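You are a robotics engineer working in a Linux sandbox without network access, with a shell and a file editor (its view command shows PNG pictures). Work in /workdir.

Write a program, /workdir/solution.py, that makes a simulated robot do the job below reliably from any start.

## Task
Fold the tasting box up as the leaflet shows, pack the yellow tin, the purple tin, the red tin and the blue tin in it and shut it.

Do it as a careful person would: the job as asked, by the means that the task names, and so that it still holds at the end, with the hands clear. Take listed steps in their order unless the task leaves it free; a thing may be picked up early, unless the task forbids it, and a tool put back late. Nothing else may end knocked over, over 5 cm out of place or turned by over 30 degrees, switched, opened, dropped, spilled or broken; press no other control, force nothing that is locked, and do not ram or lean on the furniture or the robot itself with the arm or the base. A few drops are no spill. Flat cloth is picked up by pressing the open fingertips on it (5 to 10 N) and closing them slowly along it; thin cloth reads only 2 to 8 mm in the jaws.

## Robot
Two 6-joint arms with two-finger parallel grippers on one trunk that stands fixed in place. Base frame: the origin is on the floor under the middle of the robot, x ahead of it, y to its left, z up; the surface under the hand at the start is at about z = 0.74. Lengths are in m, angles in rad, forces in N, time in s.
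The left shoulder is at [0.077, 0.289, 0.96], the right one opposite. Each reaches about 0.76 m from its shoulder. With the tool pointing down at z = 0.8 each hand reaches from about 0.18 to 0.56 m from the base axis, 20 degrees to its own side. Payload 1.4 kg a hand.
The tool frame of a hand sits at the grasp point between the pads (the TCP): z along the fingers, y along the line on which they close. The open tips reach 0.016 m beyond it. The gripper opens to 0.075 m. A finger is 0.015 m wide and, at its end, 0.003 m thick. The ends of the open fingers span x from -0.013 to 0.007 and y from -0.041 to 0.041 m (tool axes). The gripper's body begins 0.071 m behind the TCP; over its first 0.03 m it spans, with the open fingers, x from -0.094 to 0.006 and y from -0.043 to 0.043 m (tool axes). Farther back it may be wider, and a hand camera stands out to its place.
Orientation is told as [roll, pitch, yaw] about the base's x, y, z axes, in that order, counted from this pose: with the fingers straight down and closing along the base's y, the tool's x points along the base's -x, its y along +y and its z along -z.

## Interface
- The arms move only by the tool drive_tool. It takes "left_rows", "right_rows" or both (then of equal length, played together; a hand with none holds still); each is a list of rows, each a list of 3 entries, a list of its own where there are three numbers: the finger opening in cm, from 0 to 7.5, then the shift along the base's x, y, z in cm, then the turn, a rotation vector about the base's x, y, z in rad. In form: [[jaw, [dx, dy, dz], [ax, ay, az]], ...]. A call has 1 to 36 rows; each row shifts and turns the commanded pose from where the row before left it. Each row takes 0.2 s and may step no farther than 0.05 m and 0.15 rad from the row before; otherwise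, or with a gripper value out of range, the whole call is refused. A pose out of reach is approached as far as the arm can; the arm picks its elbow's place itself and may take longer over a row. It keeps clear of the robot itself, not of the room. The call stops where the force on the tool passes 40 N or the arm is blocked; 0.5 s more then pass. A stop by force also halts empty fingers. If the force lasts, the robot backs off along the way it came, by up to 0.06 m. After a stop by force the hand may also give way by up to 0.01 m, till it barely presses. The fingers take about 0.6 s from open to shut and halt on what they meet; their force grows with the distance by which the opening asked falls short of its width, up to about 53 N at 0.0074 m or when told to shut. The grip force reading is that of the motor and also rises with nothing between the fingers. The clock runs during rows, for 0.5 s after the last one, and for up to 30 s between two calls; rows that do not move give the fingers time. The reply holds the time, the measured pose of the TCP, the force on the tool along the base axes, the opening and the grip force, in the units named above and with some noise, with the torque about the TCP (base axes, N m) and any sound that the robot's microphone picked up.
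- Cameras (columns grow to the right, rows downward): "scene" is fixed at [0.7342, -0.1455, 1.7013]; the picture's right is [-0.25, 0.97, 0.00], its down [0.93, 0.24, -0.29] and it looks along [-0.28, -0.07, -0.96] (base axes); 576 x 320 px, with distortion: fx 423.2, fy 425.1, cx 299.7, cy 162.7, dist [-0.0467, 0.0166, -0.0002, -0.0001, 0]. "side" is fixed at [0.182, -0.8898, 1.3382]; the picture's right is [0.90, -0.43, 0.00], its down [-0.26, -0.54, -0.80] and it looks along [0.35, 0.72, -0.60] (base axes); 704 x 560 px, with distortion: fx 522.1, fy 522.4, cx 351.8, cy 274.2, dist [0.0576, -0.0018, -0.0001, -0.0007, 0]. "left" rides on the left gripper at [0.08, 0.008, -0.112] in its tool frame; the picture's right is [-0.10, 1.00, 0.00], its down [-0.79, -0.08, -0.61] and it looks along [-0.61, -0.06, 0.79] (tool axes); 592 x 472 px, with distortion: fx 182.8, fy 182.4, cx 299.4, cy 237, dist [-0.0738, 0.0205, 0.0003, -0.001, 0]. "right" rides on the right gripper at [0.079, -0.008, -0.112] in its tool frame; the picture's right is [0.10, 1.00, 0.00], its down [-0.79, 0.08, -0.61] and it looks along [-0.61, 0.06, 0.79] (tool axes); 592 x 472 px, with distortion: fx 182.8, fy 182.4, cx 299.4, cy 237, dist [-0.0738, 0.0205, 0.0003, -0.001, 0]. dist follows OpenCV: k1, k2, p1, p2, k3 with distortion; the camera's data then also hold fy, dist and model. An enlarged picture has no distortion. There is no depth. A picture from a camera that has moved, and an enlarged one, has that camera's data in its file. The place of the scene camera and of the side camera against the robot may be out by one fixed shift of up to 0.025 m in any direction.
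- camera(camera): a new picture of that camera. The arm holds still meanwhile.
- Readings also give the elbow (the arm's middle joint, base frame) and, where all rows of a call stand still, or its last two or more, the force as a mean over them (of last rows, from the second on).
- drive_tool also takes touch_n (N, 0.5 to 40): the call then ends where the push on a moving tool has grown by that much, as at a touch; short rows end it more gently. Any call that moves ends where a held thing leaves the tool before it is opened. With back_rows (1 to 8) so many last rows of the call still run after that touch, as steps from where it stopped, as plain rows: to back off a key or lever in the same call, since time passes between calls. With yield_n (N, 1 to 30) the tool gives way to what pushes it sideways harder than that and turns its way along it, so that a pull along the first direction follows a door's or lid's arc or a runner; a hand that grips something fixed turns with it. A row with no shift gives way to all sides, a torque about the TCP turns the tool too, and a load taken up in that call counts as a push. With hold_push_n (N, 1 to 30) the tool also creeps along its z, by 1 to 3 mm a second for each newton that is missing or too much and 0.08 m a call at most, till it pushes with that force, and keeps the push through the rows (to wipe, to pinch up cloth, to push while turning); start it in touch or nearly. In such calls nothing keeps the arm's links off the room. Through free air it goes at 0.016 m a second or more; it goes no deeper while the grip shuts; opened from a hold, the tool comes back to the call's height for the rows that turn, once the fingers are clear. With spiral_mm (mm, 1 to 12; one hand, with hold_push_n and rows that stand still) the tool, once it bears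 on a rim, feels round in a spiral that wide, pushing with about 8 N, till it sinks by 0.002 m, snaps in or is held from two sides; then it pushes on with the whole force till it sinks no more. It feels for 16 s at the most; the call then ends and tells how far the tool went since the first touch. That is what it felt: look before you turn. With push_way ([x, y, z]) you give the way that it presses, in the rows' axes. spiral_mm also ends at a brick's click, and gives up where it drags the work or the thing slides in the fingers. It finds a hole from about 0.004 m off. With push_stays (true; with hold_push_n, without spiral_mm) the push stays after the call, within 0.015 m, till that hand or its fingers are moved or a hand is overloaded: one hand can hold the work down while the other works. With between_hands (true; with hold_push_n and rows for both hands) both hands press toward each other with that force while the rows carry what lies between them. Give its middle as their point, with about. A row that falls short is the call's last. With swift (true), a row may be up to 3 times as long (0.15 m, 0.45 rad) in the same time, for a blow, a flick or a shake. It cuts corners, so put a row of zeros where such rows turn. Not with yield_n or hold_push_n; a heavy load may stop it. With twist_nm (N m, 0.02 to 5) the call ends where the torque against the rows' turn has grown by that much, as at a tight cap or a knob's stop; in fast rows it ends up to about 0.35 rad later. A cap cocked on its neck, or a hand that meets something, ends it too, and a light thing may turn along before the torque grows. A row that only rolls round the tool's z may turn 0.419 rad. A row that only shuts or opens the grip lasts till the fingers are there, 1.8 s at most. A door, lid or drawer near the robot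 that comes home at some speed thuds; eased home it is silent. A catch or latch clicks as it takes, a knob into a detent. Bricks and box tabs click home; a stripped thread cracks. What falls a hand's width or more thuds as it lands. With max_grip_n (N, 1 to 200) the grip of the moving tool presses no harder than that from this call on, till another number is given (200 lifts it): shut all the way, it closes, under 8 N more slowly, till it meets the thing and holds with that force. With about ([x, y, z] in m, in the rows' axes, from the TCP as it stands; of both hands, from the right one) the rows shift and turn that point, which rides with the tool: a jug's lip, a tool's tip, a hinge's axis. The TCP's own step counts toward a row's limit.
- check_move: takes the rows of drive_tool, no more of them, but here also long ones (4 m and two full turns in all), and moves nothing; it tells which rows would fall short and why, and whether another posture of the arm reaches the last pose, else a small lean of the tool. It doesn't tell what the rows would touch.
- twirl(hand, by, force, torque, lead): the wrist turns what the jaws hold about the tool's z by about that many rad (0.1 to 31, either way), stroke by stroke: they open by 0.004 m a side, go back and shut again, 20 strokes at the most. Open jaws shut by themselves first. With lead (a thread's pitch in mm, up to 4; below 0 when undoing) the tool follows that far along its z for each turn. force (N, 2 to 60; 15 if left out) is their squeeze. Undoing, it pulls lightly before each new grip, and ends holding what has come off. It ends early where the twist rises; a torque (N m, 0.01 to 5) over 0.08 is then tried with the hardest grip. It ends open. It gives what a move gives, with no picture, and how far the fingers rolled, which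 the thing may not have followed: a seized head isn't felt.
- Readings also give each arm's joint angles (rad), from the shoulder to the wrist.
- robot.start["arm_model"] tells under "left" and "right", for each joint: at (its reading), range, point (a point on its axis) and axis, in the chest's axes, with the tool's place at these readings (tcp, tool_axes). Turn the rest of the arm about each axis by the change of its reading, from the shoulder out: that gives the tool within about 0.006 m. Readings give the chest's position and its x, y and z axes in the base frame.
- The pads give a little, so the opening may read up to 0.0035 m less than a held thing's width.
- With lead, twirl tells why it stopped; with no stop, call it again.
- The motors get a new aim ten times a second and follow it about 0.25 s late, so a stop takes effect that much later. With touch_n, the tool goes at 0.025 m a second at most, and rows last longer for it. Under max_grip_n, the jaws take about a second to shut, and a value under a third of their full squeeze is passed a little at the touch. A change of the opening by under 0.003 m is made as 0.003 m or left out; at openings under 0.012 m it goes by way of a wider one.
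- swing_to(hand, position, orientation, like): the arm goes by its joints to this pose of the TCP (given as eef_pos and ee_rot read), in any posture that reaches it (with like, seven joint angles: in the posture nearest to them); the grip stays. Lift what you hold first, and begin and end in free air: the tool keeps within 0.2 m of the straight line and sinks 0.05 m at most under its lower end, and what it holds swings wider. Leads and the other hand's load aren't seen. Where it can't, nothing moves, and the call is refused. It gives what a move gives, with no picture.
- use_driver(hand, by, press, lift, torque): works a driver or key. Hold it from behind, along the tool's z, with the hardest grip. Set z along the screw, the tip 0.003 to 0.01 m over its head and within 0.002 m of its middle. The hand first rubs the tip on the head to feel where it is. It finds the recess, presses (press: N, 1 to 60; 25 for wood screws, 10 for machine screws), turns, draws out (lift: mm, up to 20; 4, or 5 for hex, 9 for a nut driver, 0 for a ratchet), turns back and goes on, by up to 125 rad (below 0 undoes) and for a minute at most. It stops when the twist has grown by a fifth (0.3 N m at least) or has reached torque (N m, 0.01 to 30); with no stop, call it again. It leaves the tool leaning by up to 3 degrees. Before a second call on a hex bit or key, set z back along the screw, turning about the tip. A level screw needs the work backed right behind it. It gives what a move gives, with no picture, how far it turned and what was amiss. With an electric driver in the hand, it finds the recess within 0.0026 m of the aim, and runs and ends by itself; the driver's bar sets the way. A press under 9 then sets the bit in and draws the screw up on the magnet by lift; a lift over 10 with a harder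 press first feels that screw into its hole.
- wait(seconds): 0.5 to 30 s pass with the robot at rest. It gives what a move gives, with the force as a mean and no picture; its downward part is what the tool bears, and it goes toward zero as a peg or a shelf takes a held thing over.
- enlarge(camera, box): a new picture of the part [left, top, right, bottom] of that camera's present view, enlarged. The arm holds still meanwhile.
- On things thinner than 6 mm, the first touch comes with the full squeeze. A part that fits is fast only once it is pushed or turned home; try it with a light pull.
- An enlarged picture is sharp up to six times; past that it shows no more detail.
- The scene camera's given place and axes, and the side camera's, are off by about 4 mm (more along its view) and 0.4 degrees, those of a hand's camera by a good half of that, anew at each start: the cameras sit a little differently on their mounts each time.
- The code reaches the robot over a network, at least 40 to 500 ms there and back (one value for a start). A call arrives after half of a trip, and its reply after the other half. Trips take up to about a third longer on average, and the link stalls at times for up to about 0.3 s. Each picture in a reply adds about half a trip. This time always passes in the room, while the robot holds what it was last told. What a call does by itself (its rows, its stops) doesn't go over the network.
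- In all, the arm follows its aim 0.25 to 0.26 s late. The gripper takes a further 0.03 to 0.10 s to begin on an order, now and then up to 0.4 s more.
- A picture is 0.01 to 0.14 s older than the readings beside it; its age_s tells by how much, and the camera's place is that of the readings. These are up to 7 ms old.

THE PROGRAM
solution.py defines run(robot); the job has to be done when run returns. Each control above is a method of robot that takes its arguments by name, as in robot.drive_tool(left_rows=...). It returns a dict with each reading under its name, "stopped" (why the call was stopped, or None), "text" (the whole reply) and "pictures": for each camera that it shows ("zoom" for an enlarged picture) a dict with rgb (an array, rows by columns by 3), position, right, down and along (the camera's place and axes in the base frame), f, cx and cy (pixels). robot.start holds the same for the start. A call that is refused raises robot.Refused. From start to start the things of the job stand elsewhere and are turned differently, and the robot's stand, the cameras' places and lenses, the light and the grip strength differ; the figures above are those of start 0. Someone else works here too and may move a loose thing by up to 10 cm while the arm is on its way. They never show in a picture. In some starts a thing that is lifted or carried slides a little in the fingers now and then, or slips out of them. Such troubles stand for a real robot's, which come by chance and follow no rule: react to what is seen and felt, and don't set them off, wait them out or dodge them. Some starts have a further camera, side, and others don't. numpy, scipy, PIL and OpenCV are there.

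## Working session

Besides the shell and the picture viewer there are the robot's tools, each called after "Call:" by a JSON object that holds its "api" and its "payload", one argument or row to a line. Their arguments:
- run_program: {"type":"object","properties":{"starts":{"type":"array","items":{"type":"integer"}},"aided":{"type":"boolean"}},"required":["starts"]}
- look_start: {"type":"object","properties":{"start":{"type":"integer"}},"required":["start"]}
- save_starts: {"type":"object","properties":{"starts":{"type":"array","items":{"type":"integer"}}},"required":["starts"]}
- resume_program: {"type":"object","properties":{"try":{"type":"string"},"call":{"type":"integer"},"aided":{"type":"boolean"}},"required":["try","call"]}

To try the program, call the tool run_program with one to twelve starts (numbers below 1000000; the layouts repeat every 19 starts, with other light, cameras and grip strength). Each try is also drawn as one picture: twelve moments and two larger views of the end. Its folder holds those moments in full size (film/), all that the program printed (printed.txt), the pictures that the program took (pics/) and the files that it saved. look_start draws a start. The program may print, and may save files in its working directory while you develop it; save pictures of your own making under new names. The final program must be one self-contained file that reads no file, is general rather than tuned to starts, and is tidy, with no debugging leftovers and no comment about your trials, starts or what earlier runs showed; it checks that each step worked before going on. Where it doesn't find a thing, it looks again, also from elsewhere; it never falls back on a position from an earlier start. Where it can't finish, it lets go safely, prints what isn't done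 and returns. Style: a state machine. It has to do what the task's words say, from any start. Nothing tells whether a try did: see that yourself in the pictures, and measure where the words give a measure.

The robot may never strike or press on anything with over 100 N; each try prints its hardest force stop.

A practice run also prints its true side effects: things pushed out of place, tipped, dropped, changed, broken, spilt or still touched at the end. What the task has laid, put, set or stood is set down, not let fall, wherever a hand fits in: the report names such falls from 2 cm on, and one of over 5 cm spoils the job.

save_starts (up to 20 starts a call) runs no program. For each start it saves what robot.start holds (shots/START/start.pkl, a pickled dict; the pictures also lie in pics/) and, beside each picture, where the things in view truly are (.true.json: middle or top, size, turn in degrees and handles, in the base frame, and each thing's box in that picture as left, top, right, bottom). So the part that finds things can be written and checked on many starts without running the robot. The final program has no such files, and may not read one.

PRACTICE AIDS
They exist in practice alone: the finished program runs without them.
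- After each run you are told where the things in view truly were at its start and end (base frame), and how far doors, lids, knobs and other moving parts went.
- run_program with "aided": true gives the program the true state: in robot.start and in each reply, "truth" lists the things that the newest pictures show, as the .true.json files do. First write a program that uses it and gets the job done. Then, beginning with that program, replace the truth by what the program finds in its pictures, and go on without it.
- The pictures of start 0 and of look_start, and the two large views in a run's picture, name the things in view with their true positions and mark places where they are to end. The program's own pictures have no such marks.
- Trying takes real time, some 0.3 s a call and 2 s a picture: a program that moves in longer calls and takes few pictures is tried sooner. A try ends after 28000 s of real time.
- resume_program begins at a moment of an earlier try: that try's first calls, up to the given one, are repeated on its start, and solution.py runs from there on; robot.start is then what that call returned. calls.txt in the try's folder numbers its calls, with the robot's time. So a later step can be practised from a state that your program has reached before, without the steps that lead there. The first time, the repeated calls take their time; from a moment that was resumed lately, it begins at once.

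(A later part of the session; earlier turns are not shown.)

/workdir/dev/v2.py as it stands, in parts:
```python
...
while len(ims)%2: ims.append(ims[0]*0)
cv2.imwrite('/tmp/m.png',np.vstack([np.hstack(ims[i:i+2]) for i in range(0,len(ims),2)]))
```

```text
truly, parts that move: tasting box right side turns from 90 (shut) to 0 (open) degrees: -0 at the start, -0 to 159.6 on the way, 89.8 at the end; tasting box right back ear turns from 90 (shut) to 0 (open) degrees: 0 at the start, -74.1 to 146 on the way, 89.4 at the end; tasting box right front ear turns from 90 (shut) to 0 (open) degrees: -0 at the start, -74.1 to 145.6 on the way, 89.6 at the end; tasting box back wall turns from 90 (shut) to 0 (open) degrees: -0 at the start, -0.1 to 90.5 on the way, 87.6 at the end; tasting box front wall turns from 90 (shut) to 0 (open) degrees: -0 at the start, -0.1 to 90.6 on the way, 89.4 at the end; tasting box wall top turns from 90 (shut) to 0 (open) degrees: -0 at the start, -0 to 97.2 on the way, 92.8 at the end; tasting box right lid wing turns from 90 (shut) to 0 (open) degrees: 0 at the start, 0 to 154.4 on the way, 88.3 at the end; tasting box inner wall turns from 90 (shut) to 0 (open) degrees: -0 at the start, -0 to 110 on the way, 86.3 at the end
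The box is folded, packed and shut.

start 103: the program ran to its end; ended at 962 s after 441 calls; force stops 0; side effects: none; picture: runs/076_start103/film.png
truly, at the start (base frame, m): tasting box middle [0.496, -0.223, 0.741], turned 164.0 degrees; tin middle [0.383, 0.092, 0.756], turned -69.0 degrees; tasting box inside top [0.496, -0.224, 0.743], turned 164.0 degrees; tin middle [0.372, 0.196, 0.756], turned -14.0 degrees; tin middle [0.468, 0.054, 0.756], turned -77.0 degrees; tin middle [0.576, 0.051, 0.756], turned 11.0 degrees; tasting box right side middle [0.393, -0.194, 0.741], turned to -0.0 degrees (shut 90.0, open 0.0); tasting box right front ear middle [0.423, -0.09, 0.741], turned to -0.0 degrees (shut 90.0, open 0.0); tasting box right back ear middle [0.365, -0.296, 0.741], turned to 0.0 degrees (shut 90.0, open 0.0); tasting box front wall middle [0.525, -0.12, 0.741], turned to -0.0 degrees (shut 90.0, open 0.0); tasting box back wall middle [0.467, -0.325, 0.741], turned to -0.0 degrees (shut 90.0, open 0.0); tasting box wall top middle [0.533, -0.092, 0.741], turned to -0.0 degrees (shut 90.0, open 0.0); tasting box right lid wing middle [0.346, -0.4, 0.741], turned to 0.0 degrees (shut 90.0, open 0.0); tasting box inner wall middle [0.54, -0.065, 0.741], turned to 0.0 degrees (shut 90.0, open 0.0); tasting box lid middle [0.44, -0.423, 0.741], turned to 0.0 degrees (shut 90.0, open 0.0); tasting box left side middle [0.599, -0.251, 0.741], turned to -0.0 degrees (shut 90.0, open 0.0)
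truly, at the end (base frame, m): tasting box middle [0.404, 0.102, 0.741], turned 171.0 degrees; tin middle [0.429, 0.064, 0.759], turned -82.0 degrees; tasting box inside top [0.404, 0.1, 0.743], turned 171.0 degrees; tin middle [0.369, 0.074, 0.759], turned 17.0 degrees; tin middle [0.441, 0.126, 0.759], turned -167.0 degrees; tin middle [0.382, 0.131, 0.759], turned -11.0 degrees; tasting box right front ear middle [0.364, 0.187, 0.767], turned to 89.6 degrees (shut 90.0, open 0.0); tasting box wall top middle [0.416, 0.179, 0.791], turned to 92.6 degrees (shut 90.0, open 0.0); tasting box front wall middle [0.417, 0.183, 0.767], turned to 89.4 degrees (shut 90.0, open 0.0); tasting box inner wall middle [0.415, 0.176, 0.767], turned to 86.6 degrees (shut 90.0, open 0.0); tasting box right side middle [0.324, 0.114, 0.767], turned to 89.8 degrees (shut 90.0, open 0.0); tasting box lid flap middle [0.415, 0.171, 0.764], turned to 84.8 degrees (shut 90.0, open 0.0); tasting box right lid wing middle [0.327, 0.108, 0.769], turned to 88.4 degrees (shut 90.0, open 0.0); tasting box lid middle [0.403, 0.095, 0.788], turned to 94.9 degrees (shut 90.0, open 0.0); tasting box left front ear middle [0.468, 0.171, 0.767], turned to 89.6 degrees (shut 90.0, open 0.0); tasting box right back ear middle [0.34, 0.032, 0.767], turned to 89.4 degrees (shut 90.0, open 0.0)
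truly, parts that move: tasting box right side turns from 90 (shut) to 0 (open) degrees: -0 at the start, -0 to 153.6 on the way, 89.8 at the end; tasting box right front ear turns from 90 (shut) to 0 (open) degrees: -0 at the start, -52.1 to 146.4 on the way, 89.6 at the end; tasting box right back ear turns from 90 (shut) to 0 (open) degrees: 0 at the start, -52.1 to 145.9 on the way, 89.4 at the end; tasting box front wall turns from 90 (shut) to 0 (open) degrees: -0 at the start, -0 to 90.6 on the way, 89.4 at the end; tasting box back wall turns from 90 (shut) to 0 (open) degrees: -0 at the start, -0 to 90.5 on the way, 87.6 at the end; tasting box wall top turns from 90 (shut) to 0 (open) degrees: -0 at the start, -0.2 to 97.2 on the way, 92.6 at the end; tasting box right lid wing turns from 90 (shut) to 0 (open) degrees: 0 at the start, 0 to 154.2 on the way, 88.4 at the end; tasting box inner wall turns from 90 (shut) to 0 (open) degrees: 0 at the start, 0 to 110 on the way, 86.6 at the end
The box is folded, packed and shut.

start 104: the program ran to its end; ended at 906 s after 390 calls; force stops 0; side effects: none; picture: runs/076_start104/film.png
truly, at the start (base frame, m): tasting box middle [0.397, -0.226, 0.741], turned -172.0 degrees; tin middle [0.258, 0.032, 0.756], turned -129.0 degrees; tasting box inside top [0.397, -0.228, 0.743], turned -172.0 degrees; tin middle [0.343, 0.039, 0.756], turned 63.0 degrees; tin middle [0.519, 0.003, 0.756], turned -89.0 degrees; tin middle [0.436, 0.039, 0.756], turned -77.0 degrees; tasting box right side middle [0.291, -0.241, 0.741], turned to -0.0 degrees (shut 90.0, open 0.0); tasting box back wall middle [0.412, -0.332, 0.741], turned to -0.0 degrees (shut 90.0, open 0.0); tasting box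 right back ear middle [0.306, -0.346, 0.741], turned to 0.0 degrees (shut 90.0, open 0.0); tasting box front wall middle [0.382, -0.121, 0.741], turned to -0.0 degrees (shut 90.0, open 0.0); tasting box right front ear middle [0.277, -0.135, 0.741], turned to -0.0 degrees (shut 90.0, open 0.0); tasting box left side middle [0.503, -0.212, 0.741], turned to -0.0 degrees (shut 90.0, open 0.0); tasting box inner wall middle [0.374, -0.065, 0.741], turned to 0.0 degrees (shut 90.0, open 0.0); tasting box wall top middle [0.378, -0.093, 0.741], turned to -0.0 degrees (shut 90.0, open 0.0); tasting box left back ear middle [0.517, -0.317, 0.741], turned to 0.0 degrees (shut 90.0, open 0.0); tasting box lid middle [0.426, -0.433, 0.741], turned to 0.0 degrees (shut 90.0, open 0.0)
truly, at the end (base frame, m): tasting box middle [0.403, 0.097, 0.741], turned 173.0 degrees; tasting box inside top [0.403, 0.095, 0.743], turned 173.0 degrees; tin middle [0.37, 0.071, 0.759], turned 109.0 degrees; tin middle [0.436, 0.123, 0.759], turned -169.0 degrees; tin middle [0.374, 0.131, 0.759], turned -180.0 degrees; tasting box right front ear middle [0.361, 0.181, 0.767], turned to 89.6 degrees (shut 90.0, open 0.0); tasting box wall top middle [0.413, 0.175, 0.791], turned to 93.0 degrees (shut 90.0, open 0.0); tasting box front wall middle [0.413, 0.178, 0.767], turned to 89.4 degrees (shut 90.0, open 0.0); tasting box inner wall middle [0.413, 0.171, 0.766], turned to 86.2 degrees (shut 90.0, open 0.0); tasting box lid flap middle [0.412, 0.166, 0.764], turned to 84.8 degrees (shut 90.0, open 0.0); tasting box right side middle [0.322, 0.107, 0.767], turned to 89.8 degrees (shut 90.0, open 0.0); tasting box right lid wing middle [0.326, 0.102, 0.769], turned to 88.9 degrees (shut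 90.0, open 0.0); tasting box left front ear middle [0.465, 0.168, 0.767], turned to 89.6 degrees (shut 90.0, open 0.0); tasting box lid middle [0.402, 0.09, 0.788], turned to 94.9 degrees (shut 90.0, open 0.0); tasting box right back ear middle [0.34, 0.025, 0.767], turned to 89.4 degrees (shut 90.0, open 0.0); tasting box left lid wing middle [0.479, 0.082, 0.769], turned to 88.8 degrees (shut 90.0, open 0.0)
truly, parts that move: tasting box right side turns from 90 (shut) to 0 (open) degrees: -0 at the start, -0 to 159.1 on the way, 89.8 at the end; tasting box back wall turns from 90 (shut) to 0 (open) degrees: -0 at the start, -0.3 to 90.5 on the way, 87.6 at the end; tasting box right back ear turns from 90 (shut) to 0 (open) degrees: 0 at the start, -72.2 to 145.9 on the way, 89.4 at the end; tasting box front wall turns from 90 (shut) to 0 (open) degrees: -0 at the start, -0.1 to 90.6 on the way, 89.4 at the end; tasting box right front ear turns from 90 (shut) to 0 (open) degrees: -0 at the start, -72.2 to 146.5 on the way, 89.6 at the end; tasting box left side turns from 90 (shut) to 0 (open) degrees: -0 at the start, -0 to 158.2 on the way, 89.8 at the end; tasting box inner wall turns from 90 (shut) to 0 (open) degrees: 0 at the start, 0 to 110.1 on the way, 86.2 at the end; tasting box wall top turns from 90 (shut) to 0 (open) degrees: -0 at the start, -0.1 to 94 on the way, 93 at the end
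The box is folded, packed and shut.

start 105: the program ran to its end; ended at 926 s after 392 calls; force stops 0; side effects: none; picture: runs/076_start105/film.png
truly, at the start (base frame, m): tasting box middle [0.327, -0.184, 0.741], turned -177.0 degrees; tin middle [0.552, -0.017, 0.756], turned 121.0 degrees; tasting box inside top [0.327, -0.186, 0.743], turned -177.0 degrees; tin middle [0.399, 0.101, 0.756], turned 126.0 degrees; tin middle [0.483, 0.221, 0.756], turned 147.0 degrees; tin middle [0.438, 0.015, 0.756], turned -96.0 degrees; tasting box back wall middle [0.333, -0.291, 0.741], turned to -0.0 degrees (shut 90.0, open 0.0); tasting box left side middle [0.434, -0.178, 0.741], turned to -0.0 degrees (shut 90.0, open 0.0); tasting box left back ear middle [0.439, -0.284, 0.741], turned to 0.0 degrees (shut 90.0, open 0.0); tasting box inner wall middle [0.318, -0.021, 0.741], turned to 0.0 degrees (shut 90.0, open 0.0); tasting box right side middle [0.221, -0.19, 0.741], turned to -0.0 degrees (shut 90.0, open 0.0); tasting box wall top middle [0.32, -0.049, 0.741], turned to -0.0 degrees (shut 90.0, open 0.0); tasting box front wall middle [0.321, -0.078, 0.741], turned to -0.0 degrees (shut 90.0, open 0.0); tasting box right back ear middle [0.227, -0.296, 0.741], turned to 0.0 degrees (shut 90.0, open 0.0); tasting box left front ear middle [0.428, -0.071, 0.741], turned to -0.0 degrees (shut 90.0, open 0.0); tasting box lid middle [0.339, -0.392, 0.741], turned to 0.0 degrees (shut 90.0, open 0.0)
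truly, at the end (base frame, m): tasting box middle [0.398, 0.095, 0.741], turned 172.0 degrees; tin middle [0.423, 0.061, 0.759], turned 105.0 degrees; tasting box inside top [0.397, 0.094, 0.743], turned 172.0 degrees; tin middle [0.359, 0.067, 0.759], turned 173.0 degrees; tin middle [0.436, 0.12, 0.759], turned 26.0 degrees; tin middle [0.369, 0.128, 0.759], turned -117.0 degrees; tasting box right front ear middle [0.357, 0.18, 0.767], turned to 89.6 degrees (shut 90.0, open 0.0); tasting box wall top middle [0.409, 0.173, 0.791], turned to 92.7 degrees (shut 90.0, open 0.0); tasting box front wall middle [0.409, 0.176, 0.767], turned to 89.4 degrees (shut 90.0, open 0.0); tasting box inner wall middle [0.408, 0.169, 0.767], turned to 86.5 degrees (shut 90.0, open 0.0); tasting box lid flap middle [0.408, 0.165, 0.764], turned to 84.8 degrees (shut 90.0, open 0.0); tasting box right side middle [0.317, 0.107, 0.767], turned to 89.7 degrees (shut 90.0, open 0.0); tasting box right lid wing middle [0.32, 0.102, 0.769], turned to 89.0 degrees (shut 90.0, open 0.0); tasting box lid middle [0.397, 0.088, 0.788], turned to 94.9 degrees (shut 90.0, open 0.0); tasting box left front ear middle [0.461, 0.165, 0.767], turned to 89.6 degrees (shut 90.0, open 0.0); tasting box right back ear middle [0.333, 0.025, 0.767], turned to 89.4 degrees (shut 90.0, open 0.0)
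truly, parts that move: tasting box back wall turns from 90 (shut) to 0 (open) degrees: -0 at the start, -0.1 to 90.5 on the way, 87.6 at the end; tasting box left side turns from 90 (shut) to 0 (open) degrees: -0 at the start, -0 to 147.2 on the way, 89.7 at the end; tasting box left back ear turns from 90 (shut) to 0 (open) degrees: 0 at the start, -29.4 to 146.4 on the way, 89.4 at the end; tasting box inner wall turns from 90 (shut) to 0 (open) degrees: 0 at the start, 0 to 110.2 on the way, 86.5 at the end; tasting box right side turns from 90 (shut) to 0 (open) degrees: -0 at the start, -0 to 155.9 on the way, 89.7 at the end; tasting box wall top turns from 90 (shut) to 0 (open) degrees: -0 at the start, -0 to 94 on the way, 92.7 at the end; tasting box front wall turns from 90 (shut) to 0 (open) degrees: -0 at the start, -0.1 to 90.6 on the way, 89.4 at the end; tasting box right back ear turns from 90 (shut) to 0 (open) degrees: 0 at the start, -60.1 to 145.6 on the way, 89.4 at the end
The box is folded, packed and shut.

start 106: the program ran to its end; ended at 956 s after 376 calls; force stops 0; side effects: none; picture: runs/076_start106/film.png
truly, at the start (base frame, m): tasting box middle [0.383, 0.035, 0.741], turned -145.0 degrees; tin middle [0.298, 0.361, 0.756], turned 149.0 degrees; tasting box inside top [0.384, 0.034, 0.743], turned -145.0 degrees; tin middle [0.373, 0.318, 0.756], turned -4.0 degrees; tin middle [0.58, 0.211, 0.756], turned 4.0 degrees; tin middle [0.441, 0.394, 0.756], turned -117.0 degrees; tasting box right side middle [0.295, -0.025, 0.741], turned to -0.0 degrees (shut 90.0, open 0.0); tasting box right front ear middle [0.234, 0.064, 0.741], turned to -0.0 degrees (shut 90.0, open 0.0); tasting box right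 back ear middle [0.355, -0.112, 0.741], turned to 0.0 degrees (shut 90.0, open 0.0); tasting box front wall middle [0.322, 0.123, 0.741], turned to -0.0 degrees (shut 90.0, open 0.0); tasting box wall top middle [0.306, 0.147, 0.741], turned to -0.0 degrees (shut 90.0, open 0.0); tasting box back wall middle [0.443, -0.052, 0.741], turned to -0.0 degrees (shut 90.0, open 0.0); tasting box inner wall middle [0.29, 0.17, 0.741], turned to 0.0 degrees (shut 90.0, open 0.0); tasting box left side middle [0.471, 0.096, 0.741], turned to -0.0 degrees (shut 90.0, open 0.0); tasting box left front ear middle [0.41, 0.184, 0.741], turned to -0.0 degrees (shut 90.0, open 0.0); tasting box right lid wing middle [0.424, -0.193, 0.741], turned to 0.0 degrees (shut 90.0, open 0.0)
truly, at the end (base frame, m): tasting box middle [0.392, 0.074, 0.741], turned 173.0 degrees; tin middle [0.42, 0.038, 0.759], turned 47.0 degrees; tasting box inside top [0.392, 0.072, 0.743], turned 173.0 degrees; tin middle [0.355, 0.047, 0.759], turned -5.0 degrees; tin middle [0.429, 0.097, 0.759], turned -71.0 degrees; tasting box right front ear middle [0.35, 0.158, 0.767], turned to 89.6 degrees (shut 90.0, open 0.0); tasting box wall top middle [0.402, 0.152, 0.791], turned to 92.9 degrees (shut 90.0, open 0.0); tasting box front wall middle [0.402, 0.155, 0.767], turned to 89.4 degrees (shut 90.0, open 0.0); tasting box inner wall middle [0.401, 0.148, 0.766], turned to 86.3 degrees (shut 90.0, open 0.0); tasting box lid flap middle [0.401, 0.143, 0.764], turned to 84.8 degrees (shut 90.0, open 0.0); tasting box right side middle [0.311, 0.084, 0.767], turned to 89.8 degrees (shut 90.0, open 0.0); tasting box right lid wing middle [0.314, 0.079, 0.769], turned to 89.0 degrees (shut 90.0, open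 0.0); tasting box left front ear middle [0.454, 0.145, 0.767], turned to 89.6 degrees (shut 90.0, open 0.0); tasting box lid middle [0.391, 0.067, 0.788], turned to 94.9 degrees (shut 90.0, open 0.0); tasting box right back ear middle [0.329, 0.003, 0.767], turned to 89.4 degrees (shut 90.0, open 0.0); tasting box left lid wing middle [0.468, 0.059, 0.769], turned to 89.6 degrees (shut 90.0, open 0.0)
truly, parts that move: tasting box right side turns from 90 (shut) to 0 (open) degrees: -0 at the start, -0 to 159.4 on the way, 89.8 at the end; tasting box right front ear turns from 90 (shut) to 0 (open) degrees: -0 at the start, -73.4 to 145.8 on the way, 89.6 at the end; tasting box right back ear turns from 90 (shut) to 0 (open) degrees: 0 at the start, -73.4 to 146.2 on the way, 89.4 at the end; tasting box front wall turns from 90 (shut) to 0 (open) degrees: -0 at the start, -0.1 to 90.6 on the way, 89.4 at the end; tasting box wall top turns from 90 (shut) to 0 (open) degrees: -0 at the start, -0.8 to 96.9 on the way, 92.9 at the end; tasting box back wall turns from 90 (shut) to 0 (open) degrees: -0 at the start, -0.2 to 90.5 on the way, 87.6 at the end; tasting box inner wall turns from 90 (shut) to 0 (open) degrees: 0 at the start, 0 to 109.7 on the way, 86.3 at the end; tasting box left side turns from 90 (shut) to 0 (open) degrees: -0 at the start, -0 to 156.6 on the way, 89.8 at the end
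The box is folded, packed and shut.

start 107: the program ran to its end; ended at 888 s after 396 calls; force stops 0; side effects: none; picture: runs/076_start107/film.png
truly, at the start (base frame, m): tasting box middle [0.383, -0.058, 0.741], turned 157.0 degrees; tin middle [0.345, 0.318, 0.756], turned -159.0 degrees; tasting box inside top [0.383, -0.06, 0.743], turned 157.0 degrees; tin middle [0.384, 0.213, 0.756], turned 2.0 degrees; tin middle [0.61, 0.314, 0.756], turned -79.0 degrees; tin middle [0.518, 0.345, 0.756], turned -120.0 degrees; tasting box right side middle [0.285, -0.017, 0.741], turned to -0.0 degrees (shut 90.0, open 0.0); tasting box right back ear middle [0.244, -0.115, 0.741], turned to 0.0 degrees (shut 90.0, open 0.0); tasting box right front ear middle [0.326, 0.082, 0.741], turned to -0.0 degrees (shut 90.0, open 0.0); tasting box back wall middle [0.343, -0.157, 0.741], turned to -0.0 degrees (shut 90.0, open 0.0); tasting box front wall middle [0.424, 0.041, 0.741], turned to -0.0 degrees (shut 90.0, open 0.0); tasting box wall top middle [0.435, 0.067, 0.741], turned to -0.0 degrees (shut 90.0, open 0.0); tasting box right lid wing middle [0.214, -0.217, 0.741], turned to 0.0 degrees (shut 90.0, open 0.0); tasting box inner wall middle [0.446, 0.093, 0.741], turned to -0.0 degrees (shut 90.0, open 0.0); tasting box left side middle [0.482, -0.099, 0.741], turned to -0.0 degrees (shut 90.0, open 0.0); tasting box lid middle [0.304, -0.25, 0.741], turned to -0.0 degrees (shut 90.0, open 0.0)
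truly, at the end (base frame, m): tasting box middle [0.403, 0.098, 0.741], turned 172.0 degrees; tin middle [0.427, 0.065, 0.759], turned 163.0 degrees; tasting box inside top [0.403, 0.096, 0.743], turned 172.0 degrees; tin middle [0.368, 0.069, 0.759], turned 17.0 degrees; tin middle [0.442, 0.121, 0.759], turned -38.0 degrees; tin middle [0.377, 0.128, 0.759], turned 172.0 degrees; tasting box right front ear middle [0.362, 0.183, 0.767], turned to 89.6 degrees (shut 90.0, open 0.0); tasting box wall top middle [0.414, 0.176, 0.791], turned to 92.9 degrees (shut 90.0, open 0.0); tasting box front wall middle [0.415, 0.179, 0.767], turned to 89.4 degrees (shut 90.0, open 0.0); tasting box inner wall middle [0.414, 0.172, 0.766], turned to 86.3 degrees (shut 90.0, open 0.0); tasting box lid flap middle [0.413, 0.168, 0.764], turned to 84.9 degrees (shut 90.0, open 0.0); tasting box right side middle [0.322, 0.109, 0.767], turned to 89.9 degrees (shut 90.0, open 0.0); tasting box right lid wing middle [0.326, 0.104, 0.769], turned to 88.5 degrees (shut 90.0, open 0.0); tasting box left front ear middle [0.466, 0.168, 0.767], turned to 89.6 degrees (shut 90.0, open 0.0); tasting box lid middle [0.402, 0.091, 0.788], turned to 94.8 degrees (shut 90.0, open 0.0); tasting box right back ear middle [0.339, 0.028, 0.767], turned to 89.5 degrees (shut 90.0, open 0.0)
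truly, parts that move: tasting box right side turns from 90 (shut) to 0 (open) degrees: -0 at the start, -0 to 160.1 on the way, 89.9 at the end; tasting box right back ear turns from 90 (shut) to 0 (open) degrees: 0 at the start, -75.3 to 146.5 on the way, 89.5 at the end; tasting box right front ear turns from 90 (shut) to 0 (open) degrees: -0 at the start, -75.3 to 146 on the way, 89.6 at the end; tasting box back wall turns from 90 (shut) to 0 (open) degrees: -0 at the start, -0.1 to 90.5 on the way, 87.6 at the end; tasting box front wall turns from 90 (shut) to 0 (open) degrees: -0 at the start, -0.1 to 90.6 on the way, 89.4 at the end; tasting box wall top turns from 90 (shut) to 0 (open) degrees: -0 at the start, -0.2 to 97.2 on the way, 92.9 at the end; tasting box right lid wing turns from 90 (shut) to 0 (open) degrees: 0 at the start, 0 to 153.9 on the way, 88.5 at the end; tasting box inner wall turns from 90 (shut) to 0 (open) degrees: -0 at the start, -0 to 110.4 on the way, 86.3 at the end
The box is folded, packed and shut.

start 108: the program ran to its end; ended at 813 s after 356 calls; force stops 0; side effects: none; picture: runs/076_start108/film.png
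truly, at the start (base frame, m): tasting box middle [0.296, -0.124, 0.741], turned -177.0 degrees; tin middle [0.479, 0.151, 0.756], turned 44.0 degrees; tasting box inside top [0.296, -0.125, 0.743], turned -177.0 degrees; tin middle [0.467, 0.27, 0.756], turned -44.0 degrees; tin middle [0.359, 0.287, 0.756], turned -19.0 degrees; tin middle [0.302, 0.142, 0.756], turned -169.0 degrees; tasting box front wall middle [0.291, -0.017, 0.741], turned to -0.0 degrees (shut 90.0, open 0.0); tasting box wall top middle [0.289, 0.011, 0.741], turned to -0.0 degrees (shut 90.0, open 0.0); tasting box inner wall middle [0.288, 0.039, 0.741], turned to 0.0 degrees (shut 90.0, open 0.0); tasting box right front ear middle [0.184, -0.022, 0.741], turned to -0.0 degrees (shut 90.0, open 0.0); tasting box right side middle [0.19, -0.129, 0.741], turned to -0.0 degrees (shut 90.0, open 0.0); tasting box left front ear middle [0.397, -0.011, 0.741], turned to -0.0 degrees (shut 90.0, open 0.0); tasting box left side middle [0.403, -0.118, 0.741], turned to -0.0 degrees (shut 90.0, open 0.0); tasting box back wall middle [0.302, -0.23, 0.741], turned to -0.0 degrees (shut 90.0, open 0.0); tasting box right back ear middle [0.196, -0.235, 0.741], turned to 0.0 degrees (shut 90.0, open 0.0); tasting box left back ear middle [0.408, -0.224, 0.741], turned to 0.0 degrees (shut 90.0, open 0.0)
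truly, at the end (base frame, m): tasting box middle [0.39, 0.079, 0.741], turned 172.0 degrees; tin middle [0.42, 0.044, 0.759], turned -3.0 degrees; tasting box inside top [0.389, 0.077, 0.743], turned 172.0 degrees; tin middle [0.425, 0.103, 0.759], turned -149.0 degrees; tin middle [0.362, 0.112, 0.759], turned 177.0 degrees; tasting box right front ear middle [0.349, 0.164, 0.767], turned to 89.6 degrees (shut 90.0, open 0.0); tasting box wall top middle [0.401, 0.157, 0.791], turned to 92.6 degrees (shut 90.0, open 0.0); tasting box front wall middle [0.401, 0.16, 0.767], turned to 89.4 degrees (shut 90.0, open 0.0); tasting box inner wall middle [0.4, 0.153, 0.767], turned to 86.6 degrees (shut 90.0, open 0.0); tasting box lid flap middle [0.4, 0.148, 0.764], turned to 84.8 degrees (shut 90.0, open 0.0); tasting box right side middle [0.309, 0.091, 0.767], turned to 89.7 degrees (shut 90.0, open 0.0); tasting box right lid wing middle [0.312, 0.085, 0.769], turned to 88.2 degrees (shut 90.0, open 0.0); tasting box left front ear middle [0.453, 0.149, 0.767], turned to 89.6 degrees (shut 90.0, open 0.0); tasting box lid middle [0.389, 0.072, 0.788], turned to 94.9 degrees (shut 90.0, open 0.0); tasting box right back ear middle [0.326, 0.009, 0.767], turned to 89.4 degrees (shut 90.0, open 0.0); tasting box left lid wing middle [0.466, 0.063, 0.769], turned to 89.2 degrees (shut 90.0, open 0.0)
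truly, parts that move: tasting box front wall turns from 90 (shut) to 0 (open) degrees: -0 at the start, -0.1 to 90.6 on the way, 89.4 at the end; tasting box wall top turns from 90 (shut) to 0 (open) degrees: -0 at the start, -0 to 97.7 on the way, 92.6 at the end; tasting box inner wall turns from 90 (shut) to 0 (open) degrees: 0 at the start, 0 to 110 on the way, 86.6 at the end; tasting box right front ear turns from 90 (shut) to 0 (open) degrees: -0 at the start, -75 to 146.4 on the way, 89.6 at the end; tasting box right side turns from 90 (shut) to 0 (open) degrees: -0 at the start, -0 to 159.9 on the way, 89.7 at the end; tasting box left front ear turns from 90 (shut) to 0 (open) degrees: -0 at the start, -62.8 to 146.1 on the way, 89.6 at the end; tasting box left side turns from 90 (shut) to 0 (open) degrees: -0 at the start, -0 to 157.3 on the way, 89.7 at the end; tasting box back wall turns from 90 (shut) to 0 (open) degrees: -0 at the start, -0.2 to 90.5 on the way, 87.6 at the end
The box is folded, packed and shut.

start 109: the program ran to its end; ended at 852 s after 350 calls; force stops 0; side effects: none; picture: runs/076_start109/film.png
truly, at the start (base frame, m): tasting box middle [0.311, -0.061, 0.741], turned 169.0 degrees; tin middle [0.237, 0.182, 0.756], turned 109.0 degrees; tasting box inside top [0.311, -0.063, 0.743], turned 169.0 degrees; tin middle [0.337, 0.193, 0.756], turned 121.0 degrees; tin middle [0.447, 0.299, 0.756], turned 118.0 degrees; tin middle [0.488, 0.197, 0.756], turned 111.0 degrees; tasting box right side middle [0.207, -0.04, 0.741], turned to -0.0 degrees (shut 90.0, open 0.0); tasting box front wall middle [0.332, 0.044, 0.741], turned to -0.0 degrees (shut 90.0, open 0.0); tasting box right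 front ear middle [0.228, 0.065, 0.741], turned to -0.0 degrees (shut 90.0, open 0.0); tasting box back wall middle [0.29, -0.166, 0.741], turned to -0.0 degrees (shut 90.0, open 0.0); tasting box right back ear middle [0.186, -0.144, 0.741], turned to 0.0 degrees (shut 90.0, open 0.0); tasting box wall top middle [0.338, 0.071, 0.741], turned to -0.0 degrees (shut 90.0, open 0.0); tasting box inner wall middle [0.343, 0.099, 0.741], turned to 0.0 degrees (shut 90.0, open 0.0); tasting box left side middle [0.416, -0.082, 0.741], turned to -0.0 degrees (shut 90.0, open 0.0); tasting box left front ear middle [0.437, 0.023, 0.741], turned to -0.0 degrees (shut 90.0, open 0.0); tasting box left back ear middle [0.395, -0.186, 0.741], turned to 0.0 degrees (shut 90.0, open 0.0)
truly, at the end (base frame, m): tasting box middle [0.358, -0.233, 0.741], turned 164.0 degrees; tin middle [0.378, -0.275, 0.759], turned 133.0 degrees; tasting box inside top [0.358, -0.235, 0.743], turned 164.0 degrees; tin middle [0.318, -0.258, 0.759], turned 98.0 degrees; tin middle [0.399, -0.218, 0.759], turned 32.0 degrees; tin middle [0.331, -0.201, 0.759], turned 14.0 degrees; tasting box lid middle [0.301, -0.434, 0.741], turned to -0.0 degrees (shut 90.0, open 0.0); tasting box lid flap middle [0.274, -0.527, 0.742], turned to 0.0 degrees (shut 90.0, open 0.0); tasting box right lid wing middle [0.207, -0.41, 0.742], turned to 0.0 degrees (shut 90.0, open 0.0); tasting box left lid wing middle [0.392, -0.463, 0.742], turned to 0.0 degrees (shut 90.0, open 0.0); tasting box back wall middle [0.329, -0.336, 0.741], turned to 0.0 degrees (shut 90.0, open 0.0); tasting box right back ear middle [0.284, -0.296, 0.767], turned to 84.7 degrees (shut 90.0, open 0.0); tasting box left back ear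 middle [0.388, -0.326, 0.766], turned to 84.6 degrees (shut 90.0, open 0.0); tasting box right side middle [0.28, -0.211, 0.767], turned to 89.6 degrees (shut 90.0, open 0.0); tasting box left side middle [0.437, -0.256, 0.767], turned to 90.0 degrees (shut 90.0, open 0.0); tasting box wall top middle [0.38, -0.158, 0.791], turned to 92.4 degrees (shut 90.0, open 0.0)
truly, parts that move: tasting box right side turns from 90 (shut) to 0 (open) degrees: -0 at the start, -0 to 159.5 on the way, 89.6 at the end; tasting box front wall turns from 90 (shut) to 0 (open) degrees: -0 at the start, -0 to 90.5 on the way, 89.4 at the end; tasting box right front ear turns from 90 (shut) to 0 (open) degrees: -0 at the start, -73.4 to 146.1 on the way, 89.6 at the end; tasting box back wall turns from 90 (shut) to 0 (open) degrees: -0 at the start, -1 to 0.1 on the way, 0 at the end; tasting box right back ear turns from 90 (shut) to 0 (open) degrees: 0 at the start, -73.3 to 146.1 on the way, 84.7 at the end; tasting box wall top turns from 90 (shut) to 0 (open) degrees: -0 at the start, -0 to 97.8 on the way, 92.4 at the end; tasting box inner wall turns from 90 (shut) to 0 (open) degrees: 0 at the start, -0.1 to 110.2 on the way, 86.8 at the end; tasting box left side turns from 90 (shut) to 0 (open) degrees: -0 at the start, -0 to 160.3 on the way, 90 at the end
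Stopped: the left arm cannot reach there. Not done: packing the tins; raising the back wall and the lid; folding the wings in; folding the tuck in; shutting the lid.

start 110: the program ran to its end; ended at 873 s after 406 calls; force stops 0; side effects: none; picture: runs/076_start110/film.png
truly, at the start (base frame, m): tasting box middle [0.317, -0.237, 0.741], turned 170.0 degrees; tin middle [0.324, 0.054, 0.756], turned -176.0 degrees; tasting box inside top [0.317, -0.239, 0.743], turned 170.0 degrees; tin middle [0.405, 0.106, 0.756], turned -78.0 degrees; tin middle [0.423, 0.217, 0.756], turned 167.0 degrees; tin middle [0.442, -0.003, 0.756], turned 29.0 degrees; tasting box front wall middle [0.335, -0.132, 0.741], turned to -0.0 degrees (shut 90.0, open 0.0); tasting box left side middle [0.422, -0.255, 0.741], turned to -0.0 degrees (shut 90.0, open 0.0); tasting box right side middle [0.212, -0.22, 0.741], turned to -0.0 degrees (shut 90.0, open 0.0); tasting box wall top middle [0.34, -0.104, 0.741], turned to -0.0 degrees (shut 90.0, open 0.0); tasting box back wall middle [0.299, -0.343, 0.741], turned to -0.0 degrees (shut 90.0, open 0.0); tasting box left front ear middle [0.44, -0.149, 0.741], turned to -0.0 degrees (shut 90.0, open 0.0); tasting box right front ear middle [0.23, -0.114, 0.741], turned to -0.0 degrees (shut 90.0, open 0.0); tasting box inner wall middle [0.344, -0.076, 0.741], turned to 0.0 degrees (shut 90.0, open 0.0); tasting box left back ear middle [0.405, -0.36, 0.741], turned to 0.0 degrees (shut 90.0, open 0.0); tasting box right back ear middle [0.195, -0.324, 0.741], turned to 0.0 degrees (shut 90.0, open 0.0)
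truly, at the end (base frame, m): tasting box middle [0.349, -0.103, 0.742], turned 175.0 degrees; tin middle [0.255, 0.249, 0.756], turned -178.0 degrees; tasting box inside top [0.349, -0.105, 0.743], turned 175.0 degrees; tin middle [0.304, 0.174, 0.756], turned -76.0 degrees; tin middle [0.423, 0.217, 0.756], turned 167.0 degrees; tin middle [0.538, 0.186, 0.756], turned 55.0 degrees; tasting box lid flap middle [0.323, -0.407, 0.742], turned to 0.1 degrees (shut 90.0, open 0.0); tasting box lid middle [0.332, -0.311, 0.741], turned to 0.0 degrees (shut 90.0, open 0.0); tasting box right lid wing middle [0.235, -0.306, 0.742], turned to 0.0 degrees (shut 90.0, open 0.0); tasting box left lid wing middle [0.427, -0.322, 0.742], turned to 0.2 degrees (shut 90.0, open 0.0); tasting box back wall middle [0.34, -0.21, 0.742], turned to -0.0 degrees (shut 90.0, open 0.0); tasting box right back ear middle [0.289, -0.18, 0.766], turned to 83.9 degrees (shut 90.0, open 0.0); tasting box left back ear middle [0.397, -0.189, 0.768], turned to 83.7 degrees (shut 90.0, open 0.0); tasting box wall top middle [0.358, 0.01, 0.784], turned to 14.0 degrees (shut 90.0, open 0.0); tasting box inner wall middle [0.357, -0.009, 0.801], turned to 81.0 degrees (shut 90.0, open 0.0); tasting box right front ear middle [0.304, -0.02, 0.766], turned to 88.0 degrees (shut 90.0, open 0.0)
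truly, parts that move: tasting box front wall turns from 90 (shut) to 0 (open) degrees: -0 at the start, -0 to 90.6 on the way, 52 at the end; tasting box left side turns from 90 (shut) to 0 (open) degrees: -0 at the start, -0 to 146.7 on the way, 86.7 at the end; tasting box right side turns from 90 (shut) to 0 (open) degrees: -0 at the start, -0 to 159 on the way, 90.9 at the end; tasting box wall top turns from 90 (shut) to 0 (open) degrees: -0 at the start, -2.7 to 89.1 on the way, 14 at the end; tasting box back wall turns from 90 (shut) to 0 (open) degrees: -0 at the start, -0.2 to 4.4 on the way, -0 at the end; tasting box left front ear turns from 90 (shut) to 0 (open) degrees: -0 at the start, -24 to 141.6 on the way, 84.8 at the end; tasting box right front ear turns from 90 (shut) to 0 (open) degrees: -0 at the start, -72.1 to 146.1 on the way, 88 at the end; tasting box inner wall turns from 90 (shut) to 0 (open) degrees: 0 at the start, -0.1 to 138.2 on the way, 81 at the end
Stopped: the tabs did not click home. Not done: folding the front wall over and locking it; packing the tins; raising the back wall and the lid; folding the wings in; folding the tuck in; shutting the lid.

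start 111: the program ran to its end; ended at 1254 s after 488 calls; force stops 1, the hardest at 40 N; side effects: none; picture: runs/076_start111/film.png
truly, at the start (base frame, m): tasting box middle [0.265, 0.007, 0.741], turned -165.0 degrees; tin middle [0.43, 0.084, 0.756], turned -1.0 degrees; tasting box inside top [0.266, 0.006, 0.743], turned -165.0 degrees; tin middle [0.203, 0.244, 0.756], turned -67.0 degrees; tin middle [0.445, 0.335, 0.756], turned 142.0 degrees; tin middle [0.411, 0.244, 0.756], turned -55.0 degrees; tasting box back wall middle [0.294, -0.096, 0.741], turned to -0.0 degrees (shut 90.0, open 0.0); tasting box left side middle [0.368, 0.035, 0.741], turned to -0.0 degrees (shut 90.0, open 0.0); tasting box right side middle [0.163, -0.021, 0.741], turned to -0.0 degrees (shut 90.0, open 0.0); tasting box front wall middle [0.237, 0.11, 0.741], turned to -0.0 degrees (shut 90.0, open 0.0); tasting box left back ear middle [0.396, -0.067, 0.741], turned to 0.0 degrees (shut 90.0, open 0.0); tasting box right back ear middle [0.191, -0.123, 0.741], turned to 0.0 degrees (shut 90.0, open 0.0); tasting box wall top middle [0.23, 0.138, 0.741], turned to -0.0 degrees (shut 90.0, open 0.0); tasting box left front ear middle [0.34, 0.139, 0.741], turned to -0.0 degrees (shut 90.0, open 0.0); tasting box right front ear middle [0.134, 0.083, 0.741], turned to -0.0 degrees (shut 90.0, open 0.0); tasting box inner wall middle [0.222, 0.165, 0.741], turned to 0.0 degrees (shut 90.0, open 0.0)
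truly, at the end (base frame, m): tasting box middle [0.397, 0.105, 0.741], turned 175.0 degrees; tin middle [0.419, 0.062, 0.759], turned -27.0 degrees; tasting box inside top [0.396, 0.103, 0.743], turned 175.0 degrees; tin middle [0.354, 0.076, 0.759], turned -85.0 degrees; tin middle [0.45, 0.112, 0.759], turned -24.0 degrees; tin middle [0.36, 0.136, 0.759], turned -109.0 degrees; tasting box right front ear middle [0.351, 0.187, 0.767], turned to 89.6 degrees (shut 90.0, open 0.0); tasting box wall top middle [0.403, 0.183, 0.792], turned to 90.1 degrees (shut 90.0, open 0.0); tasting box front wall middle [0.404, 0.186, 0.767], turned to 89.4 degrees (shut 90.0, open 0.0); tasting box inner wall middle [0.403, 0.179, 0.767], turned to 89.0 degrees (shut 90.0, open 0.0); tasting box right side middle [0.315, 0.112, 0.767], turned to 89.8 degrees (shut 90.0, open 0.0); tasting box left front ear middle [0.455, 0.178, 0.767], turned to 89.6 degrees (shut 90.0, open 0.0); tasting box lid flap middle [0.372, -0.189, 0.759], turned to 59.9 degrees (shut 90.0, open 0.0); tasting box right back ear middle [0.336, 0.029, 0.767], turned to 84.6 degrees (shut 90.0, open 0.0); tasting box left side middle [0.478, 0.098, 0.767], turned to 89.7 degrees (shut 90.0, open 0.0); tasting box left back ear middle [0.443, 0.02, 0.767], turned to 84.6 degrees (shut 90.0, open 0.0)
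truly, parts that move: tasting box back wall turns from 90 (shut) to 0 (open) degrees: -0 at the start, -0 to 72.7 on the way, 11.9 at the end; tasting box left side turns from 90 (shut) to 0 (open) degrees: -0 at the start, -0 to 147.2 on the way, 89.7 at the end; tasting box right side turns from 90 (shut) to 0 (open) degrees: -0 at the start, -0 to 159.2 on the way, 89.8 at the end; tasting box front wall turns from 90 (shut) to 0 (open) degrees: -0 at the start, -0 to 90.6 on the way, 89.4 at the end; tasting box left back ear turns from 90 (shut) to 0 (open) degrees: 0 at the start, -29.4 to 146 on the way, 84.6 at the end; tasting box right back ear turns from 90 (shut) to 0 (open) degrees: 0 at the start, -72.2 to 145.8 on the way, 84.6 at the end; tasting box wall top turns from 90 (shut) to 0 (open) degrees: -0 at the start, -0 to 96.4 on the way, 90.1 at the end; tasting box left front ear turns from 90 (shut) to 0 (open) degrees: -0 at the start, -27.8 to 144.7 on the way, 89.6 at the end
Stopped: the right hand missed the left wing. Not done: folding the wings in; folding the tuck in; shutting the lid.
```

View /workdir/runs/076_start109/film.png

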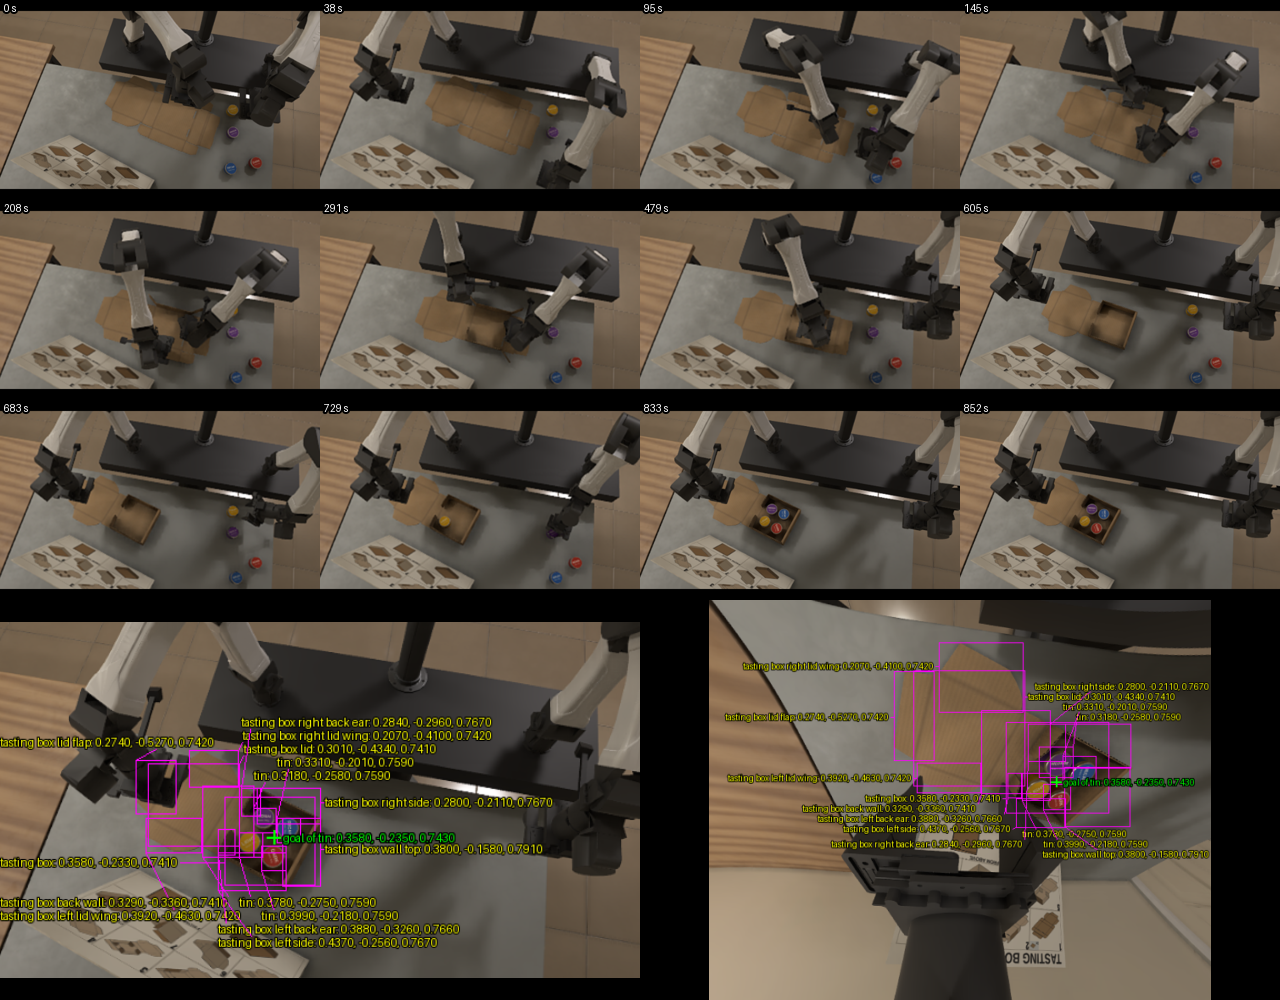

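```bash
cd /workdir; ls runs/076_start109 runs/076_start109/film; ls runs/076_start109/pics | wc -l; ls runs/076_start109/pics | tail -70 | grep png | tr '\n' ' '; tail -100 runs/076_start109/calls.txt | cut -c1-60 | awk '{printf "%s %s %s; ", $1,$2,$4}'
```

```text
runs/076_start109:
calls.txt
film
film.png
pics
printed.txt
solution.py

runs/076_start109/film:
00_0s.png
01_38s.png
02_95s.png
03_145s.png
04_208s.png
05_291s.png
06_479s.png
07_605s.png
08_683s.png
09_729s.png
10_833s.png
11_852s.png
252
317_scene.png 319_left.png 323_zoom.png 324_left.png 327_left.png 329_left.png 334_zoom.png 335_left.png 338_left.png 340_left.png 346_left.png 349_left.png 353_zoom.png 354_left.png 357_left.png 359_left.png 363_zoom.png 364_left.png 368_left.png 373_scene.png 374_zoom.png 375_left.png 376_right.png 380_scene.png 381_zoom.png 382_left.png 383_right.png 386_scene.png 387_zoom.png 388_left.png 389_right.png 392_scene.png 393_zoom.png 394_left.png 395_right.png 251 640.1 drive_tool; 252 645.3 drive_tool; 253 645.8 camera; 254 646.7 enlarge; 255 647.4 camera; 256 648.2 camera; 257 649.1 camera; 258 655.1 drive_tool; 259 655.5 camera; 260 657.9 drive_tool; 261 660.9 drive_tool; 262 667.8 drive_tool; 263 668.3 enlarge; 264 669.0 camera; 265 678.8 drive_tool; 266 680.6 drive_tool; 267 683.4 drive_tool; 268 688.5 drive_tool; 269 689.0 camera; 270 689.8 enlarge; 271 690.5 camera; 272 691.1 camera; 273 692.0 camera; 274 697.8 drive_tool; 275 698.2 camera; 276 700.6 drive_tool; 277 703.6 drive_tool; 278 709.6 drive_tool; 279 710.1 enlarge; 280 710.8 camera; 281 714.5 drive_tool; 282 717.3 drive_tool; 283 717.7 camera; 284 723.6 drive_tool; 285 724.0 camera; 286 726.5 drive_tool; 287 729.5 drive_tool; 288 736.0 drive_tool; 289 736.4 enlarge; 290 737.1 camera; 291 740.8 drive_tool; 292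 743.5 drive_tool; 293 743.9 camera; 294 751.4 drive_tool; 295 751.8 camera; 296 754.1 drive_tool; 297 757.1 drive_tool; 298 759.7 drive_tool; 299 763.0 drive_tool; 300 765.9 drive_tool; 301 766.4 camera; 302 770.9 drive_tool; 303 771.3 camera; 304 773.7 drive_tool; 305 776.6 drive_tool; 306 782.3 drive_tool; 307 782.8 enlarge; 308 783.4 camera; 309 787.1 drive_tool; 310 789.9 drive_tool; 311 790.3 camera; 312 795.2 drive_tool; 313 795.6 camera; 314 798.0 drive_tool; 315 801.0 drive_tool; 316 808.0 drive_tool; 317 808.5 enlarge; 318 809.1 camera; 319 812.9 drive_tool; 320 815.6 drive_tool; 321 816.1 camera; 322 818.1 drive_tool; 323 819.2 drive_tool; 324 821.0 drive_tool; 325 824.8 drive_tool; 326 825.3 camera; 327 826.0 enlarge; 328 826.7 camera; 329 827.4 camera; 330 829.6 drive_tool; 331 831.5 drive_tool; 332 832.6 drive_tool; 333 833.0 camera; 334 833.8 enlarge; 335 834.6 camera; 336 835.3 camera; 337 837.5 drive_tool; 338 839.2 drive_tool; 339 839.6 camera; 340 840.4 enlarge; 341 841.0 camera; 342 841.7 camera; 343 844.0 drive_tool; 344 845.7 drive_tool; 345 846.1 camera; 346 846.8 enlarge; 347 847.5 camera; 348 848.2 camera; 349 850.4 drive_tool; 350 852.1 drive_tool; 
```

```bash
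cd /workdir && sed -n '205,276p' runs/076_start109/calls.txt | cut -c1-60 | awk '{printf "%s %s %s; ", $1,$2,$4}'; echo; ls runs/076_start109/pics | grep png | awk -F_ '$1>225 && $1<320' | tr '\n' ' '; cat runs/076_start109/pics/317_scene.json | head -c 600; head -3 runs/076_start109/calls.txt
```

```text
205 516.4 drive_tool; 206 518.2 drive_tool; 207 520.7 drive_tool; 208 523.3 drive_tool; 209 525.8 drive_tool; 210 528.4 drive_tool; 211 531.0 drive_tool; 212 533.6 drive_tool; 213 535.4 drive_tool; 214 537.7 drive_tool; 215 539.5 drive_tool; 216 543.0 drive_tool; 217 544.9 drive_tool; 218 547.6 drive_tool; 219 549.4 drive_tool; 220 550.5 swing_to; 221 551.0 enlarge; 222 551.7 camera; 223 561.2 drive_tool; 224 562.4 swing_to; 225 569.7 drive_tool; 226 570.2 camera; 227 572.6 drive_tool; 228 575.5 drive_tool; 229 581.2 drive_tool; 230 581.6 enlarge; 231 582.3 camera; 232 590.5 drive_tool; 233 592.2 drive_tool; 234 595.2 drive_tool; 235 600.6 drive_tool; 236 601.1 camera; 237 601.9 enlarge; 238 602.6 camera; 239 603.3 camera; 240 604.9 drive_tool; 241 605.3 camera; 242 611.7 drive_tool; 243 612.1 camera; 244 614.5 drive_tool; 245 617.6 drive_tool; 246 624.6 drive_tool; 247 625.0 enlarge; 248 625.6 camera; 249 635.4 drive_tool; 250 637.1 drive_tool; 251 640.1 drive_tool; 252 645.3 drive_tool; 253 645.8 camera; 254 646.7 enlarge; 255 647.4 camera; 256 648.2 camera; 257 649.1 camera; 258 655.1 drive_tool; 259 655.5 camera; 260 657.9 drive_tool; 261 660.9 drive_tool; 262 667.8 drive_tool; 263 668.3 enlarge; 264 669.0 camera; 265 678.8 drive_tool; 266 680.6 drive_tool; 267 683.4 drive_tool; 268 688.5 drive_tool; 269 689.0 camera; 270 689.8 enlarge; 271 690.5 camera; 272 691.1 camera; 273 692.0 camera; 274 697.8 drive_tool; 275 698.2 camera; 276 700.6 drive_tool; 
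226_zoom.png 227_right.png 232_zoom.png 233_left.png 261_zoom.png 262_left.png 267_left.png 271_zoom.png 272_left.png 278_scene.png 279_zoom.png 280_left.png 281_right.png 283_scene.png 285_left.png 289_zoom.png 290_left.png 296_scene.png 297_zoom.png 298_left.png 299_right.png 300_scene.png 302_left.png 306_zoom.png 307_left.png 313_scene.png 314_zoom.png 315_left.png 316_right.png 317_scene.png 319_left.png {"position": [0.6061, -0.0429, 1.7371], "right": [-0.1839, 0.983, 0.0], "down": [0.9244, 0.1729, -0.34], "along": [-0.3342, -0.0625, -0.9404], "f": 414.2, "cx": 299.7, "cy": 162.7, "fy": 416.1, "dist": [-0.0467, 0.0166, -0.0002, -0.0001, 0], "model": "radial", "age_s": 0.067}1 0.3 s camera
2 1.9 s camera
3 2.6 s camera
```

```bash
cd /workdir && cat > dev/pm.py <<'EOF'
# montage of a run's own pictures: pm.py RUN_START n n ...
import sys,glob,cv2,numpy as np
r=sys.argv[1].replace('_','_start'); ims=[]
for n in sys.argv[2:]:
    f=glob.glob('/workdir/runs/%s/pics/%03d_*.png'%(r,int(n)))[0]; im=cv2.imread(f).astype(float); im=np.clip(im*110/np.median(im),0,255).astype(np.uint8)
    s=min(420/im.shape[1],320/im.shape[0]); im=cv2.resize(im,None,fx=s,fy=s,interpolation=cv2.INTER_AREA); o=np.zeros((320,420,3),np.uint8); o[:im.shape[0],:im.shape[1]]=im[:320,:420]
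    cv2.putText(o,f.split('/')[-1][:-4],(5,18),0,0.6,(0,255,255),2); ims.append(o)
while len(ims)%3: ims.append(ims[0]*0)
cv2.imwrite('/tmp/m.png',np.vstack([np.hstack(ims[i:i+3]) for i in range(0,len(ims),3)]))
EOF
python3 dev/pm.py 076_109 261 262 267 271 272 278 289 290 296 306 307 313
```

```text
(no output)
```

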